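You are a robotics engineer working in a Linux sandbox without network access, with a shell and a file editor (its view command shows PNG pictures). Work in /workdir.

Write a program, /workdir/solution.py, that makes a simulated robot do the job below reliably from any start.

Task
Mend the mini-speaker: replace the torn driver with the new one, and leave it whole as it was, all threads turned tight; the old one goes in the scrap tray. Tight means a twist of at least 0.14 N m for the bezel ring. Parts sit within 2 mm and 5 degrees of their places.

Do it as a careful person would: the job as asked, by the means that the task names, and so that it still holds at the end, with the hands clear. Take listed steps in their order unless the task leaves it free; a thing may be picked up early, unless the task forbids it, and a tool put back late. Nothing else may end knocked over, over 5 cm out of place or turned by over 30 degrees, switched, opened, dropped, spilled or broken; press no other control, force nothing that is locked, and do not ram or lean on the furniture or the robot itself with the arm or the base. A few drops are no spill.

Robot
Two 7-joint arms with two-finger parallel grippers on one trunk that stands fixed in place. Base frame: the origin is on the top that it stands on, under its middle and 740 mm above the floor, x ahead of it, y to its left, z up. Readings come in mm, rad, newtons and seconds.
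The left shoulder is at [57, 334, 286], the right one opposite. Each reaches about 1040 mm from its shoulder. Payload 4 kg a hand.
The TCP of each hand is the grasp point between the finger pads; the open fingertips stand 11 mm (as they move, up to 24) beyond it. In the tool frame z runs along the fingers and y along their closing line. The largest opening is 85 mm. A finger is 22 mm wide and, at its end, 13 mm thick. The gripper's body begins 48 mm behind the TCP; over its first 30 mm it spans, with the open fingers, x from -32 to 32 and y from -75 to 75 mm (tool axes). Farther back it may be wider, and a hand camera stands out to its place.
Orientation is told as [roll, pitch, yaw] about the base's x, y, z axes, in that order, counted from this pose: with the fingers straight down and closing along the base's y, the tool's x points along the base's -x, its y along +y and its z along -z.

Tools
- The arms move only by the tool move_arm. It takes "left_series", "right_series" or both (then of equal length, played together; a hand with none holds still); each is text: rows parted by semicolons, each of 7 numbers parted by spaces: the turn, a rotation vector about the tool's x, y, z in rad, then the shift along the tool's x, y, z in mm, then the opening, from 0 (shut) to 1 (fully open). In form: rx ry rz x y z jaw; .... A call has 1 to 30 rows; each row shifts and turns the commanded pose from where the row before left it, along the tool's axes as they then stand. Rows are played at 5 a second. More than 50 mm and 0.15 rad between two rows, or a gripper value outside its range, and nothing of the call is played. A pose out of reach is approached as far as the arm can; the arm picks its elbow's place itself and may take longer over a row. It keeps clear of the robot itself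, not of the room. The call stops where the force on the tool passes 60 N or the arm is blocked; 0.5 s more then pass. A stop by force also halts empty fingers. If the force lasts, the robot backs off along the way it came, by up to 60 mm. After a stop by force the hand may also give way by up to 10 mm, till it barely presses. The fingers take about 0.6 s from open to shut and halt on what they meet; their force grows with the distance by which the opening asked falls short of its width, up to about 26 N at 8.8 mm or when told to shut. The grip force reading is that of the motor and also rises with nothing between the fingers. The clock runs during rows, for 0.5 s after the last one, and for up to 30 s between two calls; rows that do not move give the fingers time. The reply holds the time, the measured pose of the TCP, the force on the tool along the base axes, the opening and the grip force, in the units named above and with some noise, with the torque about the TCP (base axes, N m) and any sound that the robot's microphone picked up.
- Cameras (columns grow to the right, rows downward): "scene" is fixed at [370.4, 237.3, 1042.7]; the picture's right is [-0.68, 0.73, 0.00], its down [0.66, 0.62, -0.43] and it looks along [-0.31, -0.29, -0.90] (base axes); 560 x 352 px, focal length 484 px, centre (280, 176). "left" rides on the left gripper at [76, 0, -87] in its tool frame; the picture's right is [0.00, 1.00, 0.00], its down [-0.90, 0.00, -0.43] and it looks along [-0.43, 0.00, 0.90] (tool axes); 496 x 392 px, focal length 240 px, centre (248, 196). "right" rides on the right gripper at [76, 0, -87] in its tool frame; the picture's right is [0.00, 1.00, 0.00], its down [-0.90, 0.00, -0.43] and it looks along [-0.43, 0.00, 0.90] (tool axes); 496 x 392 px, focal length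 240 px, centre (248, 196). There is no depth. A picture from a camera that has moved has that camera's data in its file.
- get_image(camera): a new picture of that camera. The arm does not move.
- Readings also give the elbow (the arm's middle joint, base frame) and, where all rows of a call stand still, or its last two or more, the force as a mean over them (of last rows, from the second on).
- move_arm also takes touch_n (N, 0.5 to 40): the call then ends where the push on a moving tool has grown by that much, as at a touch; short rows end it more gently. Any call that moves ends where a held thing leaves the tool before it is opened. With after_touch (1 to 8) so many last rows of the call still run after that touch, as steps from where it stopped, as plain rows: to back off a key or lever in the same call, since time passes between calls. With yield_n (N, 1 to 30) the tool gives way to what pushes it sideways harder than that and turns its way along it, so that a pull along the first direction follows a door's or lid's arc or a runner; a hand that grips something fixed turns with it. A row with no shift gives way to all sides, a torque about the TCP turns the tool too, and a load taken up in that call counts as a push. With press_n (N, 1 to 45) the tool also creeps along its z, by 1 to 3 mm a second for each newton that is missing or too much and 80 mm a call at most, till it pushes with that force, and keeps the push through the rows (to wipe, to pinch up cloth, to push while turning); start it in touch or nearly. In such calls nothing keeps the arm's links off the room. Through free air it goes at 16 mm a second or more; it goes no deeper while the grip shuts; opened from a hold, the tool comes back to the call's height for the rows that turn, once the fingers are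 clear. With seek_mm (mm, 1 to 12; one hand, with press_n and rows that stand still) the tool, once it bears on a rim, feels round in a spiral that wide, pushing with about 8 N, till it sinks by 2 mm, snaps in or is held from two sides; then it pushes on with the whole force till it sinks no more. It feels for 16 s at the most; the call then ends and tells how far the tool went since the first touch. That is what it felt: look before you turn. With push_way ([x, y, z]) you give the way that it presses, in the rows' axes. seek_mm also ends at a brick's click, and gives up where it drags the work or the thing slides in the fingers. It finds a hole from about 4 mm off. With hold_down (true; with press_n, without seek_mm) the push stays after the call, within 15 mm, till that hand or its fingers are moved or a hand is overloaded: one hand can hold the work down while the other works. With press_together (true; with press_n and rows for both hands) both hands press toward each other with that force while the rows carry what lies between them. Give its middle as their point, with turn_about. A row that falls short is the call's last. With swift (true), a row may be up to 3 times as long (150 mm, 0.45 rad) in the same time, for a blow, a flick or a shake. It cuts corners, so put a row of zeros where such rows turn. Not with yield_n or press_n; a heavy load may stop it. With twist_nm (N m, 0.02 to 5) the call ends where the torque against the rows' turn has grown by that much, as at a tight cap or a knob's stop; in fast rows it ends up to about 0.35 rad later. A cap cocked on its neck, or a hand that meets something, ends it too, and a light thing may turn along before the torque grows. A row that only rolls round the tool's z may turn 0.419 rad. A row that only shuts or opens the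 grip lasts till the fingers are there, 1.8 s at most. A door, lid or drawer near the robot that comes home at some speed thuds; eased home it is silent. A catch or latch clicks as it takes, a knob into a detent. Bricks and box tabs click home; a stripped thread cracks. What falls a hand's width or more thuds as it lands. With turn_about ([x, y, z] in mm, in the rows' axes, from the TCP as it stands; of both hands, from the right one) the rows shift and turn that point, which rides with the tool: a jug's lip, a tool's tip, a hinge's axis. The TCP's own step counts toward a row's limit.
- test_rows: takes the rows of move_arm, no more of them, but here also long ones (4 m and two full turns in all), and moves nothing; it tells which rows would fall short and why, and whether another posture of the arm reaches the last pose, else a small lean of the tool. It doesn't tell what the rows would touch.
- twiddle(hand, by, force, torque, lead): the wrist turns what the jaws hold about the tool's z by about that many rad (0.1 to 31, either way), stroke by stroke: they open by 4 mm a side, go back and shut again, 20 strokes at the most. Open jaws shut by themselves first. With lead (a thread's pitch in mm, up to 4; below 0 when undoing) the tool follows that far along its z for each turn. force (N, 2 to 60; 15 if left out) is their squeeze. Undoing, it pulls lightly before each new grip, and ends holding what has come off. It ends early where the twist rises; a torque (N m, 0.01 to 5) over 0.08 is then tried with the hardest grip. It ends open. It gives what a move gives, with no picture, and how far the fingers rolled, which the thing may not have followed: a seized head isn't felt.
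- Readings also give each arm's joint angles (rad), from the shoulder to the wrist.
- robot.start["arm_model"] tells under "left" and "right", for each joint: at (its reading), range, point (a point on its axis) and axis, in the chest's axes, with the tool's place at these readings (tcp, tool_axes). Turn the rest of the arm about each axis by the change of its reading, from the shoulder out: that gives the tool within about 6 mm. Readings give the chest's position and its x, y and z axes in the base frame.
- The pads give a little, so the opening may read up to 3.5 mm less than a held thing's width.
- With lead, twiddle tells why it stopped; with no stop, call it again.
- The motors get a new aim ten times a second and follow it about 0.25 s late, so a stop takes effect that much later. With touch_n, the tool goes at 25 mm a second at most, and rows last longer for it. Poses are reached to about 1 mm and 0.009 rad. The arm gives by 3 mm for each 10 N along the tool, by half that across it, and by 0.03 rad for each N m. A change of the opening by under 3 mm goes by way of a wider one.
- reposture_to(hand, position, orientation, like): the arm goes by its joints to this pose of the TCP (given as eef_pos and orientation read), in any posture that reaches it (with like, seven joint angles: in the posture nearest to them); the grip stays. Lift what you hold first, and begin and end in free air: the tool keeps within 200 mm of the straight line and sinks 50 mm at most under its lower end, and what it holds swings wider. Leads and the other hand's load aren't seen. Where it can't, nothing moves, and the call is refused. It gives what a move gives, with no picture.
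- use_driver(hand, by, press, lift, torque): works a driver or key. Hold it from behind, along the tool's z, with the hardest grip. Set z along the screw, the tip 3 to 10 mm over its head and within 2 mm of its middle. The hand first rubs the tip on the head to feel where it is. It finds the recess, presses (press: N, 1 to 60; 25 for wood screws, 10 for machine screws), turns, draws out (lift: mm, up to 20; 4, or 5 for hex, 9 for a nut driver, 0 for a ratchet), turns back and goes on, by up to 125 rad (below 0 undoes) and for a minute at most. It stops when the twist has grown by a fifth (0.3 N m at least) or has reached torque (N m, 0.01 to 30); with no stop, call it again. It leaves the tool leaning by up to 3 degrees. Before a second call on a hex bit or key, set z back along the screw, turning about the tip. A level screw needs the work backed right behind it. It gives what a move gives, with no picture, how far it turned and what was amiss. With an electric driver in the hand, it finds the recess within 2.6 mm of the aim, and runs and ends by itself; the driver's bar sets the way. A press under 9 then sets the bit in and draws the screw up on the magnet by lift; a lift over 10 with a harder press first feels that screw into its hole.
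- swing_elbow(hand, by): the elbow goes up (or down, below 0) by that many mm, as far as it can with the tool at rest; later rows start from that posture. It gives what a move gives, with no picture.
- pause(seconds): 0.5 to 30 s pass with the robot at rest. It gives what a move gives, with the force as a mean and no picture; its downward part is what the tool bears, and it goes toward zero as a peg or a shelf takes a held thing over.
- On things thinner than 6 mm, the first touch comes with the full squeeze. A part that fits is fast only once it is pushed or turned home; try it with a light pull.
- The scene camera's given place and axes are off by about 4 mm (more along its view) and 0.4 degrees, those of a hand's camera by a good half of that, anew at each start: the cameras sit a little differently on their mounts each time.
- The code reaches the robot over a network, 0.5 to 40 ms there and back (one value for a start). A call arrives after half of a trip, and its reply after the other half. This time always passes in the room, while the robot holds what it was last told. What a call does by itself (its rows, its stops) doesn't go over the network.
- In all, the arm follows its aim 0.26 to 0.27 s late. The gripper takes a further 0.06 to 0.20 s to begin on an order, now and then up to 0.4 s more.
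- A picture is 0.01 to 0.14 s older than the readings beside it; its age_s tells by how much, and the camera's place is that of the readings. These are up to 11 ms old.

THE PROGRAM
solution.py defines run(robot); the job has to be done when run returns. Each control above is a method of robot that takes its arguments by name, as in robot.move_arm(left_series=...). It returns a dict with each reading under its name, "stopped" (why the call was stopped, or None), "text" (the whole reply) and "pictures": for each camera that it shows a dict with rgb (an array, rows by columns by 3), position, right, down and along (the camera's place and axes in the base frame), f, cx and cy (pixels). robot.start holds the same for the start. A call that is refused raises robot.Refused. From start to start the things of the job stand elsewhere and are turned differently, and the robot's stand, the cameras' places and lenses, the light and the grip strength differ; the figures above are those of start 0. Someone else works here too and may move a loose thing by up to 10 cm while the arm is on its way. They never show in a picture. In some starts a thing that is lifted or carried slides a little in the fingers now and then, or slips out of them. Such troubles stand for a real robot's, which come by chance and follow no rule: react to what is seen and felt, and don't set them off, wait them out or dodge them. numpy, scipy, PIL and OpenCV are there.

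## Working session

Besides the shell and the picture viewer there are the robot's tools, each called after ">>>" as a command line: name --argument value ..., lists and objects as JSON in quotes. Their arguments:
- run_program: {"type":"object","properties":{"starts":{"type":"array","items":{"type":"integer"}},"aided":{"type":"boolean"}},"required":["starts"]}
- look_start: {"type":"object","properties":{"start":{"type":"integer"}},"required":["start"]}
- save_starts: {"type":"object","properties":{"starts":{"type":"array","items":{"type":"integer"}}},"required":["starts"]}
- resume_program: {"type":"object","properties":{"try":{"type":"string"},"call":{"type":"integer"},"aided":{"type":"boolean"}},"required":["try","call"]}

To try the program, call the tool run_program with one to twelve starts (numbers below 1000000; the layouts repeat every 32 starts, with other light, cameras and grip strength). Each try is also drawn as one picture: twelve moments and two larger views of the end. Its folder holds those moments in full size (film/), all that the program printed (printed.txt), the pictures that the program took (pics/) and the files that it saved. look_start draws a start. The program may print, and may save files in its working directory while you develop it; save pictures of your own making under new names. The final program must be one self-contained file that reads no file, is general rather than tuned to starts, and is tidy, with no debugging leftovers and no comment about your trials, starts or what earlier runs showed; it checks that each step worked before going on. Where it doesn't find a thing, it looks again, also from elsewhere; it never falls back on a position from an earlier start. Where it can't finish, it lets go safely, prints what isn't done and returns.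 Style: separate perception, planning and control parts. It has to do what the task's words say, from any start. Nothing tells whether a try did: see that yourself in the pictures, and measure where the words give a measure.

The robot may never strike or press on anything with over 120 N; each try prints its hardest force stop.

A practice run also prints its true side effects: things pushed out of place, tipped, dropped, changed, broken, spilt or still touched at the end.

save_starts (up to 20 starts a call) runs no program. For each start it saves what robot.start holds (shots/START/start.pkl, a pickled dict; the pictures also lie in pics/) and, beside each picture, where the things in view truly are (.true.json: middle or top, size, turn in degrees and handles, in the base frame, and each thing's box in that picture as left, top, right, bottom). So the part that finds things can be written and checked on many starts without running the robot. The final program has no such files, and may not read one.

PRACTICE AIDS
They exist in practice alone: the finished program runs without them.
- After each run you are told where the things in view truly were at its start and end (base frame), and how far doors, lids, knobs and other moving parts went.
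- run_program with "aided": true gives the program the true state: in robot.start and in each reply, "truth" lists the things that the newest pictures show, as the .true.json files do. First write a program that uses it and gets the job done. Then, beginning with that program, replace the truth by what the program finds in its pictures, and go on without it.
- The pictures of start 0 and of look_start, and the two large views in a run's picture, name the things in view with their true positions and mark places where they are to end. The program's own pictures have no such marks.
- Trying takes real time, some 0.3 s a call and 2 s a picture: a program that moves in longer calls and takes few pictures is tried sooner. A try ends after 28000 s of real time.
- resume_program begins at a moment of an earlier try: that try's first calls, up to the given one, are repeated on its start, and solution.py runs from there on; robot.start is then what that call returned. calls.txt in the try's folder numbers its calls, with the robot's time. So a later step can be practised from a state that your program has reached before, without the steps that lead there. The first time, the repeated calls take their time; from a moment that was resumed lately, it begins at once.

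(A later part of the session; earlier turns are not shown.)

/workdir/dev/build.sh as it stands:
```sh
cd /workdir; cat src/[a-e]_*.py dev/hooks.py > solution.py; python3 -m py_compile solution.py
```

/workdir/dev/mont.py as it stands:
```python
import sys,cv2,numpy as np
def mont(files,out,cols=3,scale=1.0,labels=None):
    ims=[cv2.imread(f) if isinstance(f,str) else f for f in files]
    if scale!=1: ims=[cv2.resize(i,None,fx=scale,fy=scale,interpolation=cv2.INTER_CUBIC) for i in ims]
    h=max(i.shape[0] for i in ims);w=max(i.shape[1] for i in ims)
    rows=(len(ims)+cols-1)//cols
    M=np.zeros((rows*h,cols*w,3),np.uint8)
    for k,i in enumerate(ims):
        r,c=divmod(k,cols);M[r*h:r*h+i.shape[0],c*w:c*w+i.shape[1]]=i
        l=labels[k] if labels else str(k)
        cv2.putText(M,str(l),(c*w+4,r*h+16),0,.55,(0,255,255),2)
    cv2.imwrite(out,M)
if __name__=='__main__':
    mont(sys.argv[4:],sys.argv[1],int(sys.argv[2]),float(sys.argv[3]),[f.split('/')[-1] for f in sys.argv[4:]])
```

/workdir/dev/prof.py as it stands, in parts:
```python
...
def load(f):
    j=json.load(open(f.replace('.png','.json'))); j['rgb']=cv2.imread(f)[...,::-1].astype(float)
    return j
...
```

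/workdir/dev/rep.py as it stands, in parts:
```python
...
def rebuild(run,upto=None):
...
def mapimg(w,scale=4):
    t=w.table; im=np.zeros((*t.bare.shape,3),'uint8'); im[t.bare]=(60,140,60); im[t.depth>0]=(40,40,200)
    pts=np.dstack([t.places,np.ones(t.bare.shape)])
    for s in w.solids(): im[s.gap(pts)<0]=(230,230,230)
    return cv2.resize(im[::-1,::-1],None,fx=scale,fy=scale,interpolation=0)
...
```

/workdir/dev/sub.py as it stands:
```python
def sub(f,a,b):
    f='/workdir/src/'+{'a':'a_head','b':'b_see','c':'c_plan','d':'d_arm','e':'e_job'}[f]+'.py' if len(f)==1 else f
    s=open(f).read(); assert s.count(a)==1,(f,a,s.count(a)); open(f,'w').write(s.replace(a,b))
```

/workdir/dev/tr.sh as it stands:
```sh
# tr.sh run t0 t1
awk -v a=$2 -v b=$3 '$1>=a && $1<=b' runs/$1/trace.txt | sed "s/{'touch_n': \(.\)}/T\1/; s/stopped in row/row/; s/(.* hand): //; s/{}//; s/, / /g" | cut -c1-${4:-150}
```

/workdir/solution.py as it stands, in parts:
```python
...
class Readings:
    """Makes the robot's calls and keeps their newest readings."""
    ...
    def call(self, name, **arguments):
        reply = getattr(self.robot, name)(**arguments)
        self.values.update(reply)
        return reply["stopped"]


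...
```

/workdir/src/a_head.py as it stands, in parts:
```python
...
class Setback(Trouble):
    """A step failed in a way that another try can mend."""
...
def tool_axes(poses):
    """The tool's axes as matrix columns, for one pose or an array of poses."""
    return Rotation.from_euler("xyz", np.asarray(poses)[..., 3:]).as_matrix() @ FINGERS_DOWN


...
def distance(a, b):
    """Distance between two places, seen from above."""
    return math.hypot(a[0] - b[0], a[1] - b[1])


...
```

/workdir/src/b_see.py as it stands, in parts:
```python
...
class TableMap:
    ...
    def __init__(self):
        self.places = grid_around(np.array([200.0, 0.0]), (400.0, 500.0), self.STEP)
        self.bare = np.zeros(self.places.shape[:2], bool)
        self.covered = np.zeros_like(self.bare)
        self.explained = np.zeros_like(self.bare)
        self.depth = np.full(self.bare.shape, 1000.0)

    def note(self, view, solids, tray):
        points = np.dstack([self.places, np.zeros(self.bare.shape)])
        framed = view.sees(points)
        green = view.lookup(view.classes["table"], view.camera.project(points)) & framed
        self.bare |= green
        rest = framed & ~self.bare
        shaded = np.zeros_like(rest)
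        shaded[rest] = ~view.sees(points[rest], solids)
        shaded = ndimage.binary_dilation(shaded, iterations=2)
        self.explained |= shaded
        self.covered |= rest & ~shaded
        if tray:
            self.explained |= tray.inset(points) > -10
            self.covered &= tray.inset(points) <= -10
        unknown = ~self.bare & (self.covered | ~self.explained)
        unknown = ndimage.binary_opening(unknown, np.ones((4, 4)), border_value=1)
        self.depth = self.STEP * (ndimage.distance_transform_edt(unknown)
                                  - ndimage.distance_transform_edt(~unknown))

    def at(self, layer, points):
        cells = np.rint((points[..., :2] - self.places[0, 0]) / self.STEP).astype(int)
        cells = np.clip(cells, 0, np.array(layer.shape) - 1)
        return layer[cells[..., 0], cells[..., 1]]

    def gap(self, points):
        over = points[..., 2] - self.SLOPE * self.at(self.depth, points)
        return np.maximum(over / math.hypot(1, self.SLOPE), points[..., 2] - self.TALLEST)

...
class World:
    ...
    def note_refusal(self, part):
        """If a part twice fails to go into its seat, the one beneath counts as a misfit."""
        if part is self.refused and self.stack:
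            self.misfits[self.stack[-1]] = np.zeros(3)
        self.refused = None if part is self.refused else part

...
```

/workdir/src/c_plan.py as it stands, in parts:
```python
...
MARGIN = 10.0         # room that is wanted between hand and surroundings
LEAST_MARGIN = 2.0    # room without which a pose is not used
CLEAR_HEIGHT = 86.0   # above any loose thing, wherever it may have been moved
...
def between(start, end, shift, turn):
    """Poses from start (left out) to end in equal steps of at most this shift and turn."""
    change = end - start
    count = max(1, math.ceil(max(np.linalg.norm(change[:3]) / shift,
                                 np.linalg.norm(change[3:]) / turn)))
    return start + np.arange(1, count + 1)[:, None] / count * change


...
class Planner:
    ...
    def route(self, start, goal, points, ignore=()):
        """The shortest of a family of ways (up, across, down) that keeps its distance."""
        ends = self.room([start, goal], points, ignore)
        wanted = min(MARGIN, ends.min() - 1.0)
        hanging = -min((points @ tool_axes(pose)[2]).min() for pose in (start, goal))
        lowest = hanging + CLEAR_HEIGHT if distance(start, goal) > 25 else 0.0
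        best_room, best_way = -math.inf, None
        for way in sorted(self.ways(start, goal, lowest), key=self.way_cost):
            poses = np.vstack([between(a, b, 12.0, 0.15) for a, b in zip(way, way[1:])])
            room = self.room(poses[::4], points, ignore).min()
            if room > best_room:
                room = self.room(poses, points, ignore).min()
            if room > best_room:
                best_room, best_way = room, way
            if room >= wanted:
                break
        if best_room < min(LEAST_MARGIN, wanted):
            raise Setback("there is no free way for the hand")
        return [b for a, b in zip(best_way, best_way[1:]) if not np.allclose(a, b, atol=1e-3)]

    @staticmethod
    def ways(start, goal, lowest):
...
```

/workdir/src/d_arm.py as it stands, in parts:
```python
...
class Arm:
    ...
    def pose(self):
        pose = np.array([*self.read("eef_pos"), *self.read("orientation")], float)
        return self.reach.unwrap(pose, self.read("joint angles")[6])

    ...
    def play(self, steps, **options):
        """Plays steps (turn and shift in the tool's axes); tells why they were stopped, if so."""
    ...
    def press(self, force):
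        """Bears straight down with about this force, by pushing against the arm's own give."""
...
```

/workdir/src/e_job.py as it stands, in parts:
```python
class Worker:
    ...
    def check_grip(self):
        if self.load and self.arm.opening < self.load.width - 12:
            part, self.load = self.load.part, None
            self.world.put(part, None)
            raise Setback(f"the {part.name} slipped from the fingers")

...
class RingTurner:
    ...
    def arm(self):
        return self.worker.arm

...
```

View /workdir/dev/m1.png

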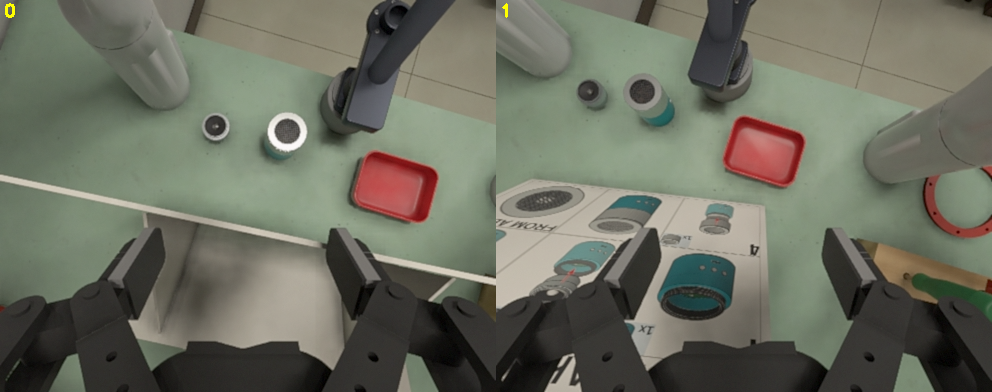

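View /workdir/runs/044_start70/film.png

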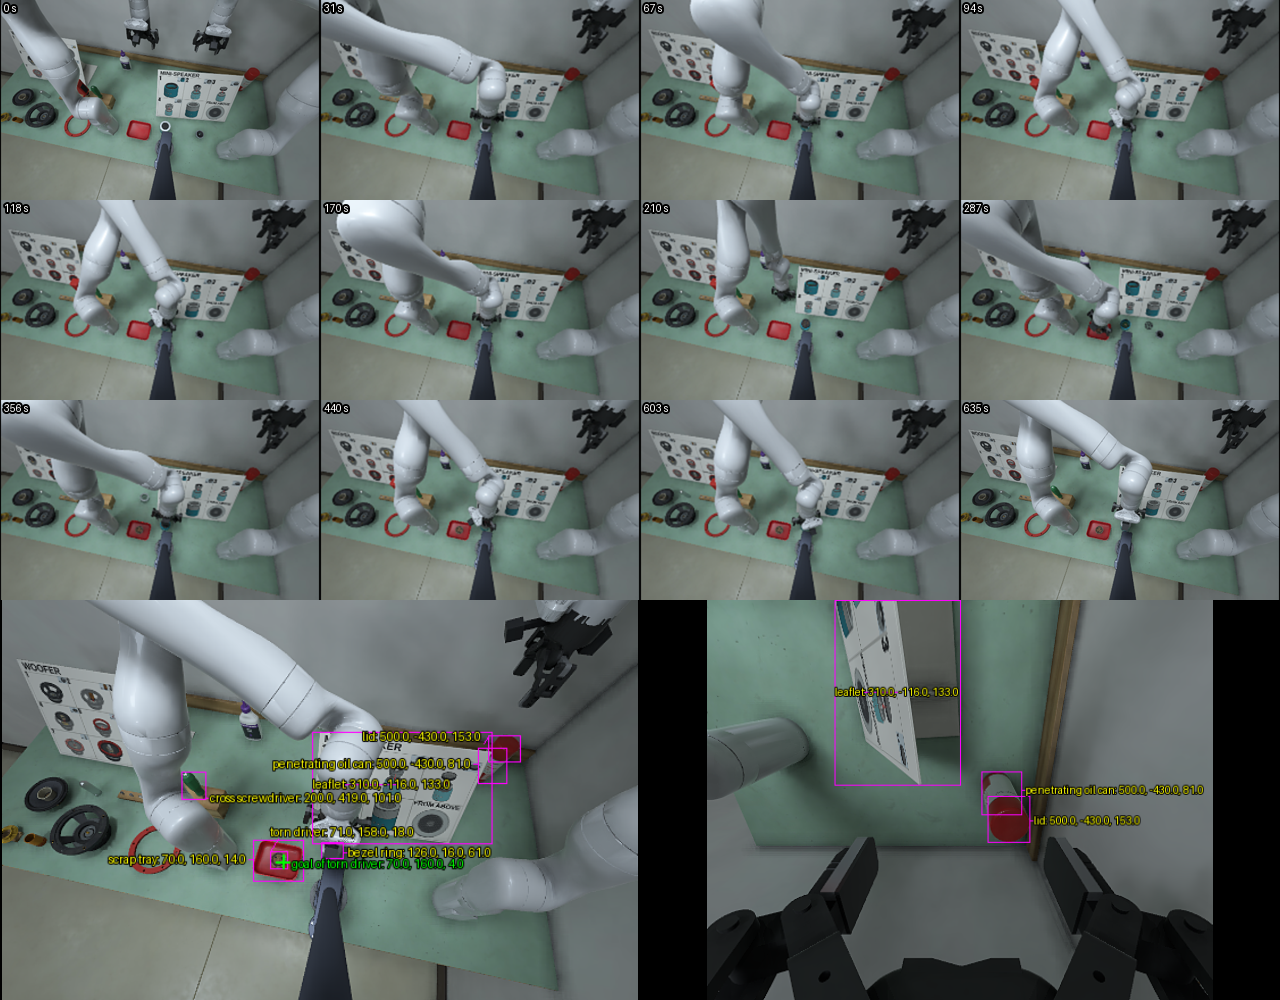

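```bash
cd /workdir; python3 - <<'EOF'
import json,glob,pickle,numpy as np
for n in range(32):
    s=pickle.load(open(f'shots/{n}/start.pkl','rb'))
    T=[]
    for f in glob.glob(f'shots/{n}/**/*.true.json',recursive=True):
        d=json.load(open(f)); d=d if isinstance(d,list) else d.get('things',d)
        T+=[t for t in d if t['name']=='leaflet' and abs(t['centre'][1])<500]
    print(n,s['left_eef_pos'],s['right_eef_pos'],{k:v for k,v in T[0].items() if k in('centre','size','yaw')} if T else None)
EOF
sh dev/tr.sh 044_start70 196 222 90 | awk 'NR%2==0'; sh dev/tr.sh 044_start70 353 361 90
```

```text
0 [519.6, 313.1, 266.9] [371.9, -56.3, 341.5] None
1 [429.2, 165.3, 299.1] [492.2, -230.7, 313.8] None
2 [372.9, -51.0, 282.0] [423.5, -462.3, 360.7] {'centre': [422.0, -28.0, 133.0], 'size': [420.0, 193.0, 265.0], 'yaw': -71.0}
3 [459.7, -2.7, 361.2] [363.0, -525.3, 315.0] {'centre': [445.0, 13.0, 133.0], 'size': [420.0, 193.0, 265.0], 'yaw': -106.0}
4 [458.0, -44.0, 361.5] [399.4, -560.6, 320.1] None
5 [453.2, -77.1, 318.5] [391.7, -543.3, 344.6] {'centre': [422.0, -56.0, 133.0], 'size': [420.0, 193.0, 265.0], 'yaw': -88.0}
6 [509.5, 317.8, 266.0] [448.2, -102.5, 325.0] {'centre': [297.0, -112.0, 133.0], 'size': [420.0, 193.0, 265.0], 'yaw': -83.0}
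7 [542.5, -33.2, 284.5] [421.4, -464.4, 286.1] {'centre': [393.0, -51.0, 133.0], 'size': [420.0, 193.0, 265.0], 'yaw': -107.0}
8 [459.5, 13.8, 361.3] [374.7, -266.5, 355.9] {'centre': [418.0, -31.0, 133.0], 'size': [420.0, 193.0, 265.0], 'yaw': -87.0}
9 [458.9, -28.8, 361.1] [385.7, -479.5, 300.4] {'centre': [357.0, 58.0, 133.0], 'size': [420.0, 193.0, 265.0], 'yaw': -96.0}
10 [459.4, -19.8, 361.2] [385.6, -494.4, 301.5] {'centre': [344.0, -1.0, 133.0], 'size': [420.0, 193.0, 265.0], 'yaw': -75.0}
11 [540.8, -53.2, 320.6] [433.8, -526.7, 273.4] {'centre': [404.0, -137.0, 133.0], 'size': [420.0, 193.0, 265.0], 'yaw': -96.0}
12 [459.7, -2.6, 361.2] [456.3, -549.3, 350.9] {'centre': [329.0, -54.0, 133.0], 'size': [420.0, 193.0, 265.0], 'yaw': -77.0}
13 [543.1, -18.7, 294.3] [370.6, -496.2, 345.1] {'centre': [354.0, -32.0, 133.0], 'size': [420.0, 193.0, 265.0], 'yaw': -91.0}
14 [425.1, 543.8, 263.7] [371.4, 61.1, 296.2] {'centre': [446.0, 68.0, 133.0], 'size': [420.0, 193.0, 265.0], 'yaw': -92.0}
15 [452.2, -82.9, 323.0] [369.3, -500.7, 358.0] {'centre': [376.0, -189.0, 133.0], 'size': [420.0, 193.0, 265.0], 'yaw': -91.0}
16 [372.8, -49.8, 342.1] [259.2, -379.6, 336.4] {'centre': [403.0, -131.0, 133.0], 'size': [420.0, 193.0, 265.0], 'yaw': -89.0}
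17 [459.2, -24.4, 361.2] [402.4, -480.8, 360.8] {'centre': [415.0, 0.0, 133.0], 'size': [420.0, 193.0, 265.0], 'yaw': -91.0}
18 [459.8, -4.3, 361.4] [342.5, -492.5, 304.5] {'centre': [400.0, 6.0, 133.0], 'size': [420.0, 193.0, 265.0], 'yaw': -90.0}
19 [458.7, -31.7, 361.3] [427.9, -532.3, 361.1] {'centre': [373.0, 39.0, 133.0], 'size': [420.0, 193.0, 265.0], 'yaw': -73.0}
20 [425.8, 494.3, 280.9] [371.5, 61.4, 288.2] {'centre': [453.0, 134.0, 133.0], 'size': [420.0, 193.0, 265.0], 'yaw': -80.0}
21 [451.4, -88.1, 311.0] [380.1, -451.3, 337.5] {'centre': [428.0, -89.0, 133.0], 'size': [420.0, 193.0, 265.0], 'yaw': -107.0}
22 [479.0, 256.5, 265.6] [368.7, -74.9, 349.3] None
23 [409.4, 209.3, 288.6] [417.8, -192.0, 311.2] {'centre': [413.0, 214.0, 133.0], 'size': [420.0, 193.0, 265.0], 'yaw': -83.0}
24 [364.8, 509.8, 361.2] [373.7, 44.3, 357.5] None
25 [435.5, 451.0, 321.2] [375.4, 22.4, 355.8] None
26 [458.5, -34.5, 361.2] [419.5, -466.0, 272.2] {'centre': [359.0, -95.0, 133.0], 'size': [420.0, 193.0, 265.0], 'yaw': -93.0}
27 [373.5, -46.1, 277.6] [454.0, -533.3, 254.4] {'centre': [350.0, -96.0, 133.0], 'size': [420.0, 193.0, 265.0], 'yaw': -86.0}
28 [447.1, 107.0, 321.6] [455.5, -296.4, 304.9] {'centre': [387.0, 56.0, 133.0], 'size': [420.0, 193.0, 265.0], 'yaw': -106.0}
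29 [458.5, -35.2, 361.3] [403.3, -479.9, 297.7] {'centre': [346.0, -131.0, 133.0], 'size': [420.0, 193.0, 265.0], 'yaw': -107.0}
30 [459.8, -0.5, 361.0] [331.0, -491.2, 266.9] {'centre': [413.0, 24.0, 133.0], 'size': [420.0, 193.0, 265.0], 'yaw': -82.0}
31 [543.6, -1.0, 292.6] [420.8, -536.6, 251.7] {'centre': [390.0, 51.0, 133.0], 'size': [420.0, 193.0, 265.0], 'yaw': -96.0}
197.3 l [128.8 17.7 103.2] [0.0 0.002 -3.141] F [0.6 0.6 -0.4] M -0.02 w 58.7 el 676 q [ 1
199.0 l [128.3 16.5 113.6] [0.0 0.002 -3.141] F [0.0 0.1 -0.4] M -0.01 w 58.7 el 682 q [ 1
201.8 l [279.4 180.1 102.5] [0.002 -0.005 -3.141] F [0.1 0.1 -1.4] M -0.02 w 58.7 el 691 q
205.7 l [279.6 179.7 43.6] [0.0 0.002 -3.142] F [0.4 0.9 -0.4] M 0.01 w 58.7 el 661 q [ 0.
207.6 l [279.7 180.0 33.7] [0.0 0.002 -3.142] F [0.7 0.4 -0.6] M 0.02 w 58.7 el 654 q [ 0.
209.6 l [279.6 181.3 26.6] [-0.002 -0.003 -3.142] F [1.2 1.3 0.9] M -0.02 w 58.7 el 644 q 
211.9 l [279.5 179.8 32.7] [0.0 -0.002 -3.142] F [0.1 0.0 -0.1] M -0.02 w 67.7 el 652 q [ 
213.8 l [279.9 179.5 44.8] [0.0 -0.002 -3.142] F [0.4 -0.3 0.4] M -0.02 w 67.7 el 657 q [ 
215.5 l [279.5 179.3 76.5] [0.0 -0.002 -3.142] F [0.5 0.7 0.7] M -0.01 w 67.7 el 676 q [ 0
217.9 l [279.6 179.5 76.0] [-0.002 -0.003 -3.142] F [0.2 0.1 0.7] M 0.01 w 63.6 el 678 q [
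220.7 l [126.3 15.5 135.3] [-0.002 -0.002 -3.142] F [0.3 0.2 0.4] M -0.02 w 63.6 el 687 q 
353.2 l [126.5 17.5 136.2] [0.002 0.0 -3.138] F [0.3 -0.3 0.0] M -0.01 w 57.3 el 691 q [ 1
353.9 l [126.5 17.8 135.8] [0.0 -0.002 -3.138] F [0.1 -0.4 -0.1] M 0.0 w 57.3 el 690 q [ 1
356.2 l [126.5 17.8 135.7] [0.0 -0.002 -3.138] F [-0.5 0.3 0.7] M -0.03 w 75.1 el 690 q [ 
358.6 l [279.4 182.4 100.4] [0.002 0.002 -3.14] F [-0.8 0.2 -0.5] M -0.01 w 75.1 el 690 q 
359.4 l [279.8 182.9 76.5] [0.0 0.002 -3.14] F [0.0 -0.8 1.1] M -0.01 w 75.1 el 678 q [ 0.
360.1 l [280.1 182.7 77.0] [0.0 0.004 -3.14] F [-0.3 -0.6 0.6] M 0.01 w 75.1 el 682 q [ 0.
```

```bash
cd /workdir/dev; cat rep.py; cat vis.py | head -20; cat > p7.py <<'EOF'
from sub import sub
sub('b','''        self.depth = np.full(self.bare.shape, 1000.0)
''','''        self.heights = np.full(self.bare.shape, 1000.0)
''')
sub('b','''        self.depth = self.STEP * (ndimage.distance_transform_edt(unknown)
                                  - ndimage.distance_transform_edt(~unknown))
''','''        depth = ndimage.distance_transform_edt(unknown) - ndimage.distance_transform_edt(~unknown)
        self.heights = self.SLOPE * self.STEP * np.maximum(depth, self.cells_behind_boards(unknown))

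    def cells_behind_boards(self, unknown):
        """A wide thing ahead may be a board that leans back, even over table that is seen bare."""
        ahead = unknown & (self.places[..., 0] > 130)
        board = ndimage.binary_opening(ahead, np.ones((3, 20)))
        board = ndimage.binary_dilation(board, np.ones((3, 3)), iterations=14, mask=ahead)
        board = ndimage.maximum_filter1d(board, 7, axis=1)
        behind = np.full(board.shape, -math.inf)
        for cells in range(40):
            behind[cells:][board[:len(board) - cells]] = cells
            if cells % 3 == 2 and cells < 25:
                board = ndimage.maximum_filter1d(board, 3, axis=1)
        return behind
''')
sub('b','''        over = points[..., 2] - self.SLOPE * self.at(self.depth, points)
''','''        over = points[..., 2] - self.at(self.heights, points)
''')
sub('c','''        ends = self.room([start, goal], points, ignore)
        wanted = min(MARGIN, ends.min() - 1.0)
        hanging = -min((points @ tool_axes(pose)[2]).min() for pose in (start, goal))
        lowest = hanging + CLEAR_HEIGHT if distance(start, goal) > 25 else 0.0
        best_room, best_way = -math.inf, None
        for way in sorted(self.ways(start, goal, lowest), key=self.way_cost):
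            poses = np.vstack([between(a, b, 12.0, 0.15) for a, b in zip(way, way[1:])])
            room = self.room(poses[::4], points, ignore).min()
            if room > best_room:
                room = self.room(poses, points, ignore).min()
            if room > best_room:
                best_room, best_way = room, way
            if room >= wanted:
                break
        if best_room < min(LEAST_MARGIN, wanted):
            raise Setback("there is no free way for the hand")
        return [b for a, b in zip(best_way, best_way[1:]) if not np.allclose(a, b, atol=1e-3)]
''','''        ends = np.array([start, goal])
        end_room = self.room(ends, points, ignore)

        def worst_room(poses):
            """The room that an end of the way lacks is forgiven close to that end."""
            away = np.linalg.norm(poses[:, None, :2] - ends[:, :2], axis=2)
            forgiven = np.maximum(MARGIN + 1 - end_room - away / 3, 0).max(axis=1)
            return (self.room(poses, points, ignore) + forgiven).min()

        hanging = -min((points @ tool_axes(pose)[2]).min() for pose in ends)
        lowest = hanging + CLEAR_HEIGHT if distance(start, goal) > 25 else 0.0
        best_room, best_way, best_poses = -math.inf, None, None
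        for way in sorted(self.ways(start, goal, lowest), key=self.way_cost):
            poses = np.vstack([between(a, b, 12.0, 0.15) for a, b in zip(way, way[1:])])
            if worst_room(poses[::4]) > best_room + 1 and worst_room(poses) > best_room + 1:
                best_room, best_way, best_poses = worst_room(poses), way, poses
            if best_room >= MARGIN - 1:
                break
        if self.room(best_poses, points, ignore).min() < min(LEAST_MARGIN, end_room.min() - 2):
            raise Setback("there is no free way for the hand")
        return [b for a, b in zip(best_way, best_way[1:]) if not np.allclose(a, b, atol=1e-3)]
''')
EOF
python3 p7.py; cd ..; sh dev/build.sh
```

```text
from vis import *
def rebuild(run,upto=None):
    L=pickle.load(open(f'/workdir/runs/{run}/log.pkl','rb')); n=int(run.split('start')[1])%32
    st=pickle.load(open(f'/workdir/shots/{n}/start.pkl','rb'))
    P={p.name:p for p in (S.RING,S.CAP,S.NEW_DRIVER,S.TORN_DRIVER,S.SPEAKER)}
    w=S.World()
    for l in L[:upto]:
        eye=S.Eye(st,l['hand']); eye.in_tool=S.Camera(*l['in_tool']); eye.error=l['error']
        ld=l['load'] and S.Load(P[l['load'][0]],*l['load'][1:])
        v=eye.view(l['pic'],l['opening'],ld)
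        w.stack=[P[k] for k in l['stack']]; w.places={P[k]:x for k,x in l['after'].items()}
        t=S.find_tray(v,[s for s in w.solids() if s is not w.tray])
        if t: w.tray=t
        w.table.note(v,w.solids(),w.tray)
    hand=l['hand']; side=1 if hand=='left' else -1
    o=S.Reach(st,'left' if side<0 else 'right'); pose=S.pose_at((420,-300*side),420,0)
    w.idle_arm=[S.Rod(o.shoulder,o.shoulder+[50,0,417],65.),S.Rod(pose[:3]+[0,0,80],pose[:3]+[0,0,310],95.)]
    return w,S.Planner(S.Reach(st,hand),w),L,st,v
def mapimg(w,scale=4):
    t=w.table; im=np.zeros((*t.bare.shape,3),'uint8'); im[t.bare]=(60,140,60); im[t.depth>0]=(40,40,200)
    pts=np.dstack([t.places,np.ones(t.bare.shape)])
    for s in w.solids(): im[s.gap(pts)<0]=(230,230,230)
    return cv2.resize(im[::-1,::-1],None,fx=scale,fy=scale,interpolation=0)
if __name__=='__main__':
    w,pl,L,st,v=rebuild('041_start20',30)
    cv2.imwrite('/workdir/dev/m1.png',mapimg(w))
    part=S.CAP; foot=w.places[part]
    for lean in (0,.17,-.17,.34,-.34,.5,-.5):
        poses=np.array([S.pose_at(foot,foot[2]+part.tips+11*abs(lean),y,pitch=lean) for y in pl.reach.yaws(foot)])
        poses[:,:3]-=S.tip_length(48)*S.tool_axes(poses)[...,2]
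        pts=S.hand_points(S.grip_opening(part))
        r=pl.column_room(poses,60,pts,[part]); k=r.argmax(); p=poses[k]
        cloud=pts@S.tool_axes(p).T+p[:3]
        print(lean,round(p[5],2),round(r[k],1),[(type(s).__name__,round(s.gap(cloud).min())) for s in w.obstacles([part]) if s.gap(cloud).min()<25],round(pl.reach.spare(p)))
import sys,json,cv2,numpy as np,pickle,time,importlib
sys.path.insert(0,'/workdir/dev'); sys.path.insert(0,'/workdir')
from mont import mont
import types
S=types.ModuleType('S'); sys.modules['S']=S
import glob
exec(compile(''.join(open(f).read() for f in sorted(glob.glob('/workdir/src/[a-e]_*.py'))),'src','exec'),S.__dict__)
S.note=lambda *a:None
np.set_printoptions(precision=2,suppress=True,linewidth=200)
def loadpic(f):
    j=json.load(open(f.replace('.png','.json'))); j['rgb']=cv2.imread(f)[...,::-1].copy(); return j
def draw(rgb,view,shape,foot,scale=3,half=66,turn=np.eye(3),solids=(),gamma=.7):
    im=cv2.resize((255*(rgb[...,::-1]/255.)**gamma).astype('uint8'),None,fx=scale,fy=scale,interpolation=cv2.INTER_CUBIC)
    im[cv2.resize(view.clear,None,fx=scale,fy=scale,interpolation=0)==0]//=np.array([1,2,2],'uint8')
    for rim in shape.rims:
        t=S.trace_rim(view,shape,rim,foot,1.5,solids)
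        for p in view.camera.project(foot+t.offsets@turn.T): cv2.circle(im,tuple(((p+.5)*scale).astype(int)),1,(0,255,255),-1)
        for p in t.pixels: cv2.circle(im,tuple(((p+.5)*scale).astype(int)),1,(0,0,255),-1)
    c=((view.camera.project(foot+turn@[0,0,shape.rims[0].height])+.5)*scale).astype(int); h=half*scale
    im=cv2.copyMakeBorder(im,h,h,h,h,0); c=np.clip(c,0,[496*scale,392*scale])
```

```bash
cd /workdir/dev; sed -i 's/im\[t.depth>0\]=(40,40,200)/h=np.clip(t.heights,0,275); im[h>0]=np.stack([h*0+40,h*.8,h*0+200],-1)[h>0]/' rep.py; cat > e21.py <<'EOF'
from rep import *
ims=[]
for run in sys.argv[1:]:
    w,pl,L,st,v=rebuild(run,17)
    t=[t for l in L[:17] for t in l['truth'] if t['name']=='leaflet' and abs(t['centre'][1])<500]
    im=mapimg(w,2); gap=None
    if t:
        t=t[1 if len(t)>1 else 0]; a=np.radians(t['yaw']); u=np.array([np.cos(a),np.sin(a),0]); n=np.array([-u[1],u[0],0]); c=np.array(t['centre'])*[1,1,0]
        P=np.array([c+u*s+n*(-96+k*118)+[0,0,265*k] for s in np.linspace(-210,210,22) for k in np.linspace(0,1,12)])
        g=w.table.gap(P); gap=(g.max().round(1),P[g.argmax()].round(),np.median(g).round(1))
        for p in P[(np.arange(len(P))%12==0)|(np.arange(len(P))%12==11)]:
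            i,j=(p[:2]-w.table.places[0,0])/5; cv2.circle(im,(int((200-j)*2),int((160-i)*2)),1,(255,255,0),-1)
    print(run,gap); cv2.putText(im,run,(5,15),0,.5,(255,255,255)); ims.append(im)
cv2.imwrite('m1.png',np.vstack([np.hstack(ims[i:i+3]) for i in range(0,len(ims),3)]))
EOF
time python3 e21.py 044_start70 044_start73 044_start74 043_start44 041_start29 044_start64 044_start20 044_start71 041_start27
```

```text
044_start70 (np.float64(24.5), array([207.,   8.,  48.]), np.float64(7.1))
044_start73 (np.float64(14.1), array([ 357., -153.,  265.]), np.float64(2.6))
044_start74 (np.float64(9.5), array([311., 209., 265.]), np.float64(-5.6))
043_start44 (np.float64(16.4), array([206.,  51.,   0.]), np.float64(-0.2))
041_start29 (np.float64(14.1), array([ 306., -338.,  265.]), np.float64(-4.8))
044_start64 (np.float64(105.1), array([-246., -225.,  265.]), np.float64(43.9))
044_start20 (np.float64(9.1), array([346., 186.,   0.]), np.float64(-3.4))
044_start71 (np.float64(17.8), array([ 342., -255.,  241.]), np.float64(-0.8))
041_start27 (np.float64(9.5), array([357., 115., 265.]), np.float64(4.1))
real	1m11.521s
user	1m4.434s
sys	0m0.924s
```

View /workdir/dev/m1.png

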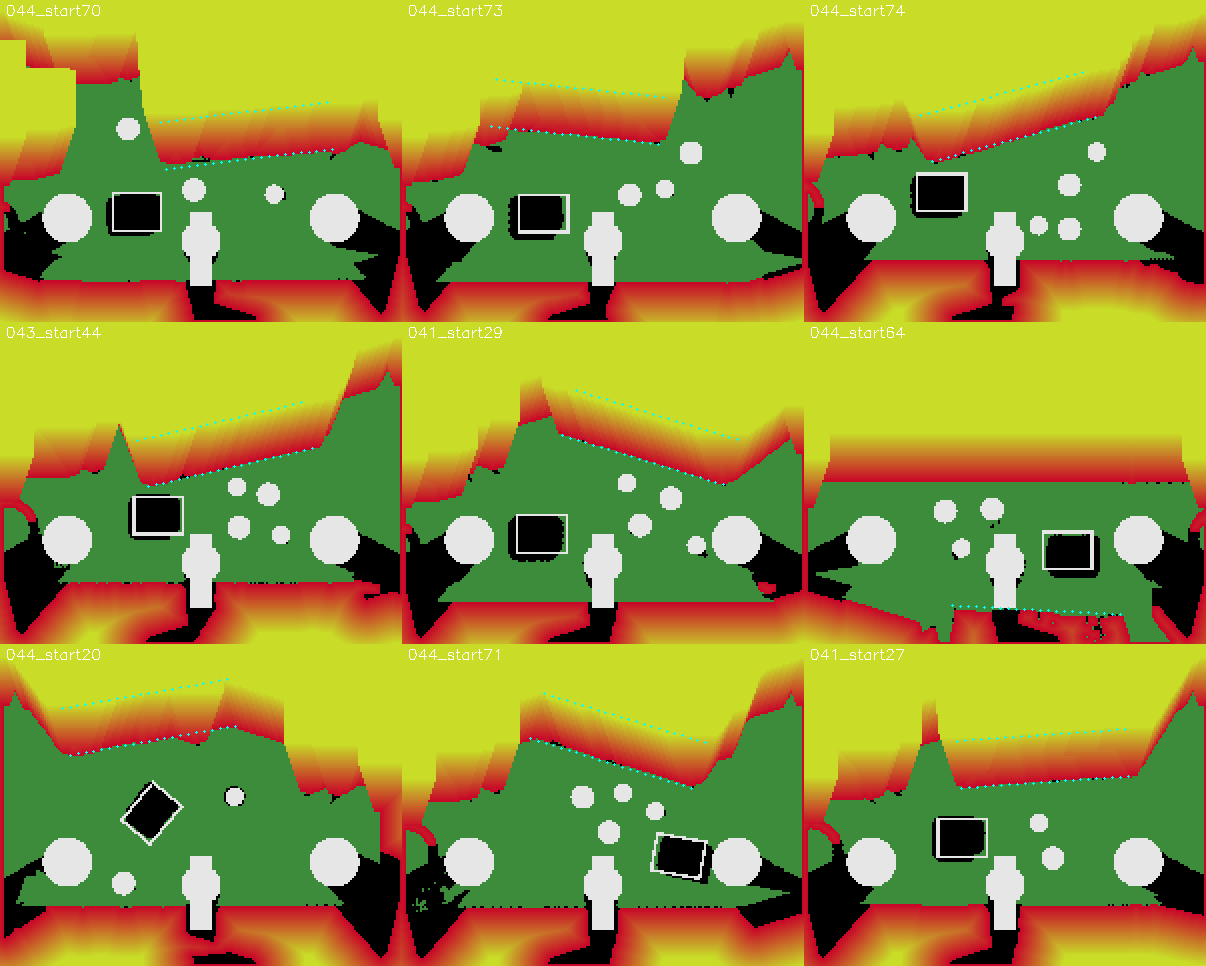

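```bash
cd /workdir; grep -n -E " (409\.1|489\.9|612\.5|670\.7|789\.2|938\.9)" runs/044_start78/calls.txt | cut -c1-200; head -3 runs/044_start78/calls.txt | cut -c1-200; cat src/[a-e]_*.py > solution.py; cat >> solution.py <<'EOF'

def note(*a): pass
def run(robot):
    np.set_printoptions(precision=2,suppress=True,linewidth=200)
    rd=Readings(robot)
    hand='right' if robot.start['right_eef_pos'][2]<200 else 'left'
    def show(tag):
        v=rd.values; print(tag,v['time'],v[hand+'_eef_pos'],v[hand+'_orientation'],v[hand+'_wrist_force'],v[hand+'_width'],v['stopped'] if 'stopped' in v else '', ' / '.join(l for l in v.get('text','').split('\n') if not l.startswith(('left','right','chest','time','stopped'))))
    def truth():
        r=robot.get_image(camera=hand); print([(t['name'][:6],t['centre'],t.get('tilt',0)) for t in r['truth'] if any(k in t['name'] for k in('body','bezel','cap'))])
    show('start'); truth()
    rd.call('move_arm',**{hand+'_series':'0 0 0 0 0 0 0; 0 0 0 0 0 0 0'},seek_mm=3,press_n=8); show('seek'); truth()
    rd.call('move_arm',**{hand+'_series':'0 0 0 0 0 -3 0; 0 0 0 0 0 -3 0; 0 0 0 0 0 -3 0'}); show('lift')
    for k in range(3):
        rd.call('move_arm',**{hand+'_series':'; '.join(['0 0 0 0 0 0 0']*12)}); show('rest')
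    for k in range(3):
        rd.call('pause',seconds=2.0); show('pause')
    truth()
EOF
```

```text
370:370 409.1 s move_arm
453:453 489.9 s move_arm
578:578 612.5 s move_arm
641:641 670.7 s move_arm
760:760 789.2 s move_arm
916:916 938.9 s move_arm
1 6.6 s move_arm
2 8.0 s move_arm
3 9.5 s move_arm
```

>>> resume_program --try "044_start78" --call 370 --aided true

```text
start 78: the program ran to its end; ended at 436 s after 11 calls; force stops 0; side effects: can bezel is still touched; picture: runs/045_start78/film.png
truly, at the start (base frame, mm): new driver middle [83.0, 99.0, 14.0], turned 74.0 degrees; mesh cap middle [52.0, 196.0, 68.0], turned -97.0 degrees; bezel ring middle [52.0, 196.0, 61.0], turned -97.0 degrees; torn driver middle [52.0, 196.0, 53.0], turned -97.0 degrees; can scrap top [210.0, 35.0, 4.0], turned 56.0 degrees; leaflet middle [446.0, 68.0, 133.0], turned -92.0 degrees; glue bottle middle [550.0, 520.0, 88.0], turned -90.0 degrees; cross screwdriver middle [250.0, 569.0, 101.0], turned -90.0 degrees; scrap tray middle [210.0, 35.0, 14.0], turned 56.0 degrees; electric cross screwdriver middle [249.0, 652.0, 159.0], turned -90.0 degrees; lid middle [550.0, -280.0, 153.0], turned -70.0 degrees; penetrating oil can middle [550.0, -280.0, 81.0], turned -70.0 degrees
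truly, at the end (base frame, mm): mini-speaker body middle [32.0, 167.0, 32.0], turned -79.0 degrees; new driver middle [31.0, 167.0, 57.0], turned 96.0 degrees; mesh cap middle [32.0, 167.0, 72.0], turned -84.0 degrees; bezel ring middle [31.0, 167.0, 69.0], turned 23.0 degrees; scrap tray middle [210.0, 35.0, 14.0], turned 56.0 degrees; leaflet middle [446.0, 68.0, 133.0], turned -92.0 degrees; cross screwdriver middle [250.0, 569.0, 101.0], turned -90.0 degrees; glue bottle middle [550.0, 520.0, 88.0], turned -90.0 degrees
start 400.9 [36.5, 165.6, 80.4] [-0.005, 0.005, -0.7] [0.2, 0.2, -0.3] 58.4 stopped in row 1 (right hand): the force on the tool changed by as much as was asked; the commanded pose now lies on the row's line, as far along as the tool got 
[('mini-s', [34.0, 165.0, 27.0], 0), ('mesh c', [35.0, 165.0, 68.0], 0), ('bezel ', [37.0, 165.0, 69.0], 0)]
seek 418.0 [32.8, 167.7, 75.5] [-0.002, -0.002, -0.686] [1.7, -1.9, 8.1] 58.4 None the right tool went since the first touch: [-3.8, 2.1, -4.8]
[('mini-s', [33.0, 167.0, 27.0], 0), ('mesh c', [33.0, 167.0, 68.0], 0), ('bezel ', [33.0, 168.0, 64.0], 0)]
lift 419.2 [30.9, 167.0, 79.7] [-0.001, -0.002, -0.7] [0.0, -0.5, -1.8] 58.4 None 
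rest 422.1 [31.0, 167.2, 79.8] [-0.001, 0.0, -0.7] [-0.7, -0.9, -2.1] 58.4 None 
rest 425.1 [31.0, 167.2, 79.8] [-0.001, 0.0, -0.7] [-0.6, 1.0, -3.3] 58.4 None 
rest 428.0 [31.0, 167.2, 79.8] [-0.001, 0.0, -0.7] [0.1, 0.2, -2.1] 58.4 None 
pause 430.5 [31.0, 167.2, 79.8] [-0.001, 0.0, -0.7] [-0.2, -0.3, -2.2] 58.4 None 
pause 433.1 [31.0, 167.2, 79.8] [-0.001, 0.0, -0.7] [0.3, -0.7, -2.5] 58.4 None 
pause 435.6 [31.0, 167.2, 79.8] [-0.002, 0.0, -0.701] [0.1, 0.5, -2.6] 58.4 None 
[('mini-s', [32.0, 167.0, 32.0], 0), ('mesh c', [32.0, 167.0, 72.0], 0), ('bezel ', [31.0, 167.0, 69.0], 0)]
```

>>> resume_program --try "044_start78" --call 453 --aided true

```text
start 78: the program ran to its end; ended at 517 s after 11 calls; force stops 0; side effects: none; picture: runs/046_start78/film.png
truly, at the start (base frame, mm): new driver middle [83.0, 99.0, 14.0], turned 74.0 degrees; mesh cap middle [52.0, 196.0, 68.0], turned -97.0 degrees; bezel ring middle [52.0, 196.0, 61.0], turned -97.0 degrees; torn driver middle [52.0, 196.0, 53.0], turned -97.0 degrees; can scrap top [210.0, 35.0, 4.0], turned 56.0 degrees; leaflet middle [446.0, 68.0, 133.0], turned -92.0 degrees; glue bottle middle [550.0, 520.0, 88.0], turned -90.0 degrees; cross screwdriver middle [250.0, 569.0, 101.0], turned -90.0 degrees; scrap tray middle [210.0, 35.0, 14.0], turned 56.0 degrees; electric cross screwdriver middle [249.0, 652.0, 159.0], turned -90.0 degrees; lid middle [550.0, -280.0, 153.0], turned -70.0 degrees; penetrating oil can middle [550.0, -280.0, 81.0], turned -70.0 degrees
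truly, at the end (base frame, mm): mini-speaker body middle [34.0, 165.0, 27.0], turned -84.0 degrees; new driver middle [35.0, 165.0, 53.0], turned 99.0 degrees; mesh cap middle [34.0, 164.0, 68.0], turned -86.0 degrees; bezel ring middle [161.0, 185.0, 15.0], turned 23.0 degrees; torn driver middle [209.0, 35.0, 18.0], turned -91.0 degrees; scrap tray middle [210.0, 35.0, 14.0], turned 56.0 degrees; leaflet middle [446.0, 68.0, 133.0], turned -92.0 degrees; cross screwdriver middle [250.0, 569.0, 101.0], turned -90.0 degrees; glue bottle middle [550.0, 520.0, 88.0], turned -90.0 degrees
start 482.2 [38.7, 167.6, 96.5] [-0.009, 0.004, -0.698] [0.4, -0.2, 0.0] 0.0 stopped in row 1 (right hand): the force on the tool changed by as much as was asked; the commanded pose now lies on the row's line, as far along as the tool got 
[('mini-s', [35.0, 165.0, 27.0], 0), ('mesh c', [34.0, 165.0, 68.0], 0), ('bezel ', [161.0, 185.0, 15.0], 0)]
seek 499.4 [39.6, 164.4, 96.4] [0.002, 0.009, -0.717] [2.5, 0.8, 9.1] 0.0 None the right tool went since the first touch: [0.7, -3.4, -0.1]
[('mini-s', [34.0, 165.0, 27.0], 0), ('mesh c', [34.0, 164.0, 68.0], 0), ('bezel ', [161.0, 185.0, 15.0], 0)]
lift 500.6 [37.3, 163.1, 100.9] [-0.001, 0.007, -0.7] [0.0, -0.5, 0.6] 0.0 None 
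rest 503.5 [37.4, 163.3, 100.8] [-0.001, 0.007, -0.7] [-0.7, -0.9, 0.3] 0.0 None 
rest 506.4 [37.5, 163.3, 100.8] [-0.001, 0.007, -0.7] [-0.6, 1.0, -0.9] 0.0 None 
rest 509.4 [37.5, 163.3, 100.8] [-0.001, 0.007, -0.7] [0.1, 0.2, 0.3] 0.0 None 
pause 511.9 [37.5, 163.3, 100.8] [-0.001, 0.007, -0.7] [-0.2, -0.3, 0.2] 0.0 None 
pause 514.4 [37.5, 163.3, 100.8] [-0.001, 0.007, -0.7] [0.3, -0.7, -0.1] 0.0 None 
pause 516.9 [37.5, 163.3, 100.8] [-0.001, 0.007, -0.7] [-0.1, -0.2, 0.7] 0.0 None 
[('mini-s', [34.0, 165.0, 27.0], 0), ('mesh c', [34.0, 164.0, 68.0], 0), ('bezel ', [161.0, 185.0, 15.0], 0)]
```

>>> resume_program --try "044_start78" --call 916 --aided true

```text
start 78: the program ran to its end; ended at 968 s after 11 calls; force stops 0; side effects: can mesh on the floor; picture: runs/047_start78/film.png
truly, at the start (base frame, mm): new driver middle [83.0, 99.0, 14.0], turned 74.0 degrees; mesh cap middle [52.0, 196.0, 68.0], turned -97.0 degrees; bezel ring middle [52.0, 196.0, 61.0], turned -97.0 degrees; torn driver middle [52.0, 196.0, 53.0], turned -97.0 degrees; can scrap top [210.0, 35.0, 4.0], turned 56.0 degrees; leaflet middle [446.0, 68.0, 133.0], turned -92.0 degrees; glue bottle middle [550.0, 520.0, 88.0], turned -90.0 degrees; cross screwdriver middle [250.0, 569.0, 101.0], turned -90.0 degrees; scrap tray middle [210.0, 35.0, 14.0], turned 56.0 degrees; electric cross screwdriver middle [249.0, 652.0, 159.0], turned -90.0 degrees; lid middle [550.0, -280.0, 153.0], turned -70.0 degrees; penetrating oil can middle [550.0, -280.0, 81.0], turned -70.0 degrees
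truly, at the end (base frame, mm): mini-speaker body middle [12.0, 170.0, 27.0], turned -87.0 degrees; new driver middle [12.0, 169.0, 53.0], turned 93.0 degrees; mesh cap middle [338.0, 17.0, -735.0], turned -165.0 degrees; bezel ring middle [152.0, 178.0, 15.0], turned 21.0 degrees; torn driver middle [209.0, 35.0, 18.0], turned -91.0 degrees; scrap tray middle [210.0, 35.0, 14.0], turned 56.0 degrees; leaflet middle [446.0, 68.0, 133.0], turned -92.0 degrees; cross screwdriver middle [250.0, 569.0, 101.0], turned -90.0 degrees; glue bottle middle [550.0, 520.0, 88.0], turned -90.0 degrees
start 932.4 [36.4, 169.0, 109.1] [0.002, 0.019, -0.522] [0.4, 0.0, -0.4] 0.0 None 
[('mini-s', [14.0, 173.0, 27.0], 0), ('mesh c', [338.0, 17.0, -735.0], 180), ('bezel ', [152.0, 178.0, 15.0], 0)]
seek 950.5 [36.5, 161.0, 89.7] [0.009, 0.024, -0.522] [0.2, 1.9, 5.5] 0.0 None the right tool went since the first touch: [0.4, -9.0, 0.0]
[('mini-s', [12.0, 170.0, 27.0], 0), ('mesh c', [338.0, 17.0, -735.0], 180), ('bezel ', [152.0, 178.0, 15.0], 0)]
lift 951.7 [35.5, 159.3, 95.3] [0.004, 0.019, -0.52] [0.0, -0.5, 0.6] 0.0 None 
rest 954.6 [35.5, 159.2, 95.0] [0.003, 0.017, -0.52] [0.5, -0.3, 0.0] 0.0 None 
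rest 957.6 [35.5, 159.2, 95.0] [0.003, 0.017, -0.52] [0.7, 0.0, 0.2] 0.0 None 
rest 960.5 [35.5, 159.2, 95.0] [0.003, 0.017, -0.52] [-0.9, 0.4, 0.6] 0.0 None 
pause 963.0 [35.5, 159.2, 95.0] [0.003, 0.017, -0.52] [-0.5, -0.6, -0.1] 0.0 None 
pause 965.5 [35.5, 159.2, 95.0] [0.003, 0.017, -0.52] [-0.5, 0.2, -0.3] 0.0 None 
pause 968.1 [35.5, 159.2, 95.0] [0.003, 0.019, -0.52] [-0.8, 0.6, -0.8] 0.0 None 
[('mini-s', [12.0, 170.0, 27.0], 0), ('mesh c', [338.0, 17.0, -735.0], 180), ('bezel ', [152.0, 178.0, 15.0], 0)]
```

```bash
cd /workdir/dev; cat > p8.py <<'EOF'
from sub import sub
sub('d','''    def lift_off(self):''','''    def seek(self):
        """Feels round for the seat of a load that stands on its rim."""
        self.play(np.zeros((2, 6)), seek_mm=3, press_n=8)
        self.press(1.0)

    def lift_off(self):''')
sub('e','''        self.check_grip()
        if not (touched and self.is_in(pose)):
            world.note_refusal(part)
''','''        self.check_grip()
        is_in = touched and self.is_in(pose)
        if touched and not is_in:
            arm.seek()
            pose[:2] = arm.pose[:2]
            note("NOTE sought", part.name, arm.pose[:3] - pose[:3], arm.readings.values["text"][-90:])
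            self.check_grip()
            is_in = self.is_in(pose)
        if not is_in:
            world.note_refusal(part)
''')
EOF
python3 p8.py; cd ..; sh dev/build.sh
```

```text
(no output)
```

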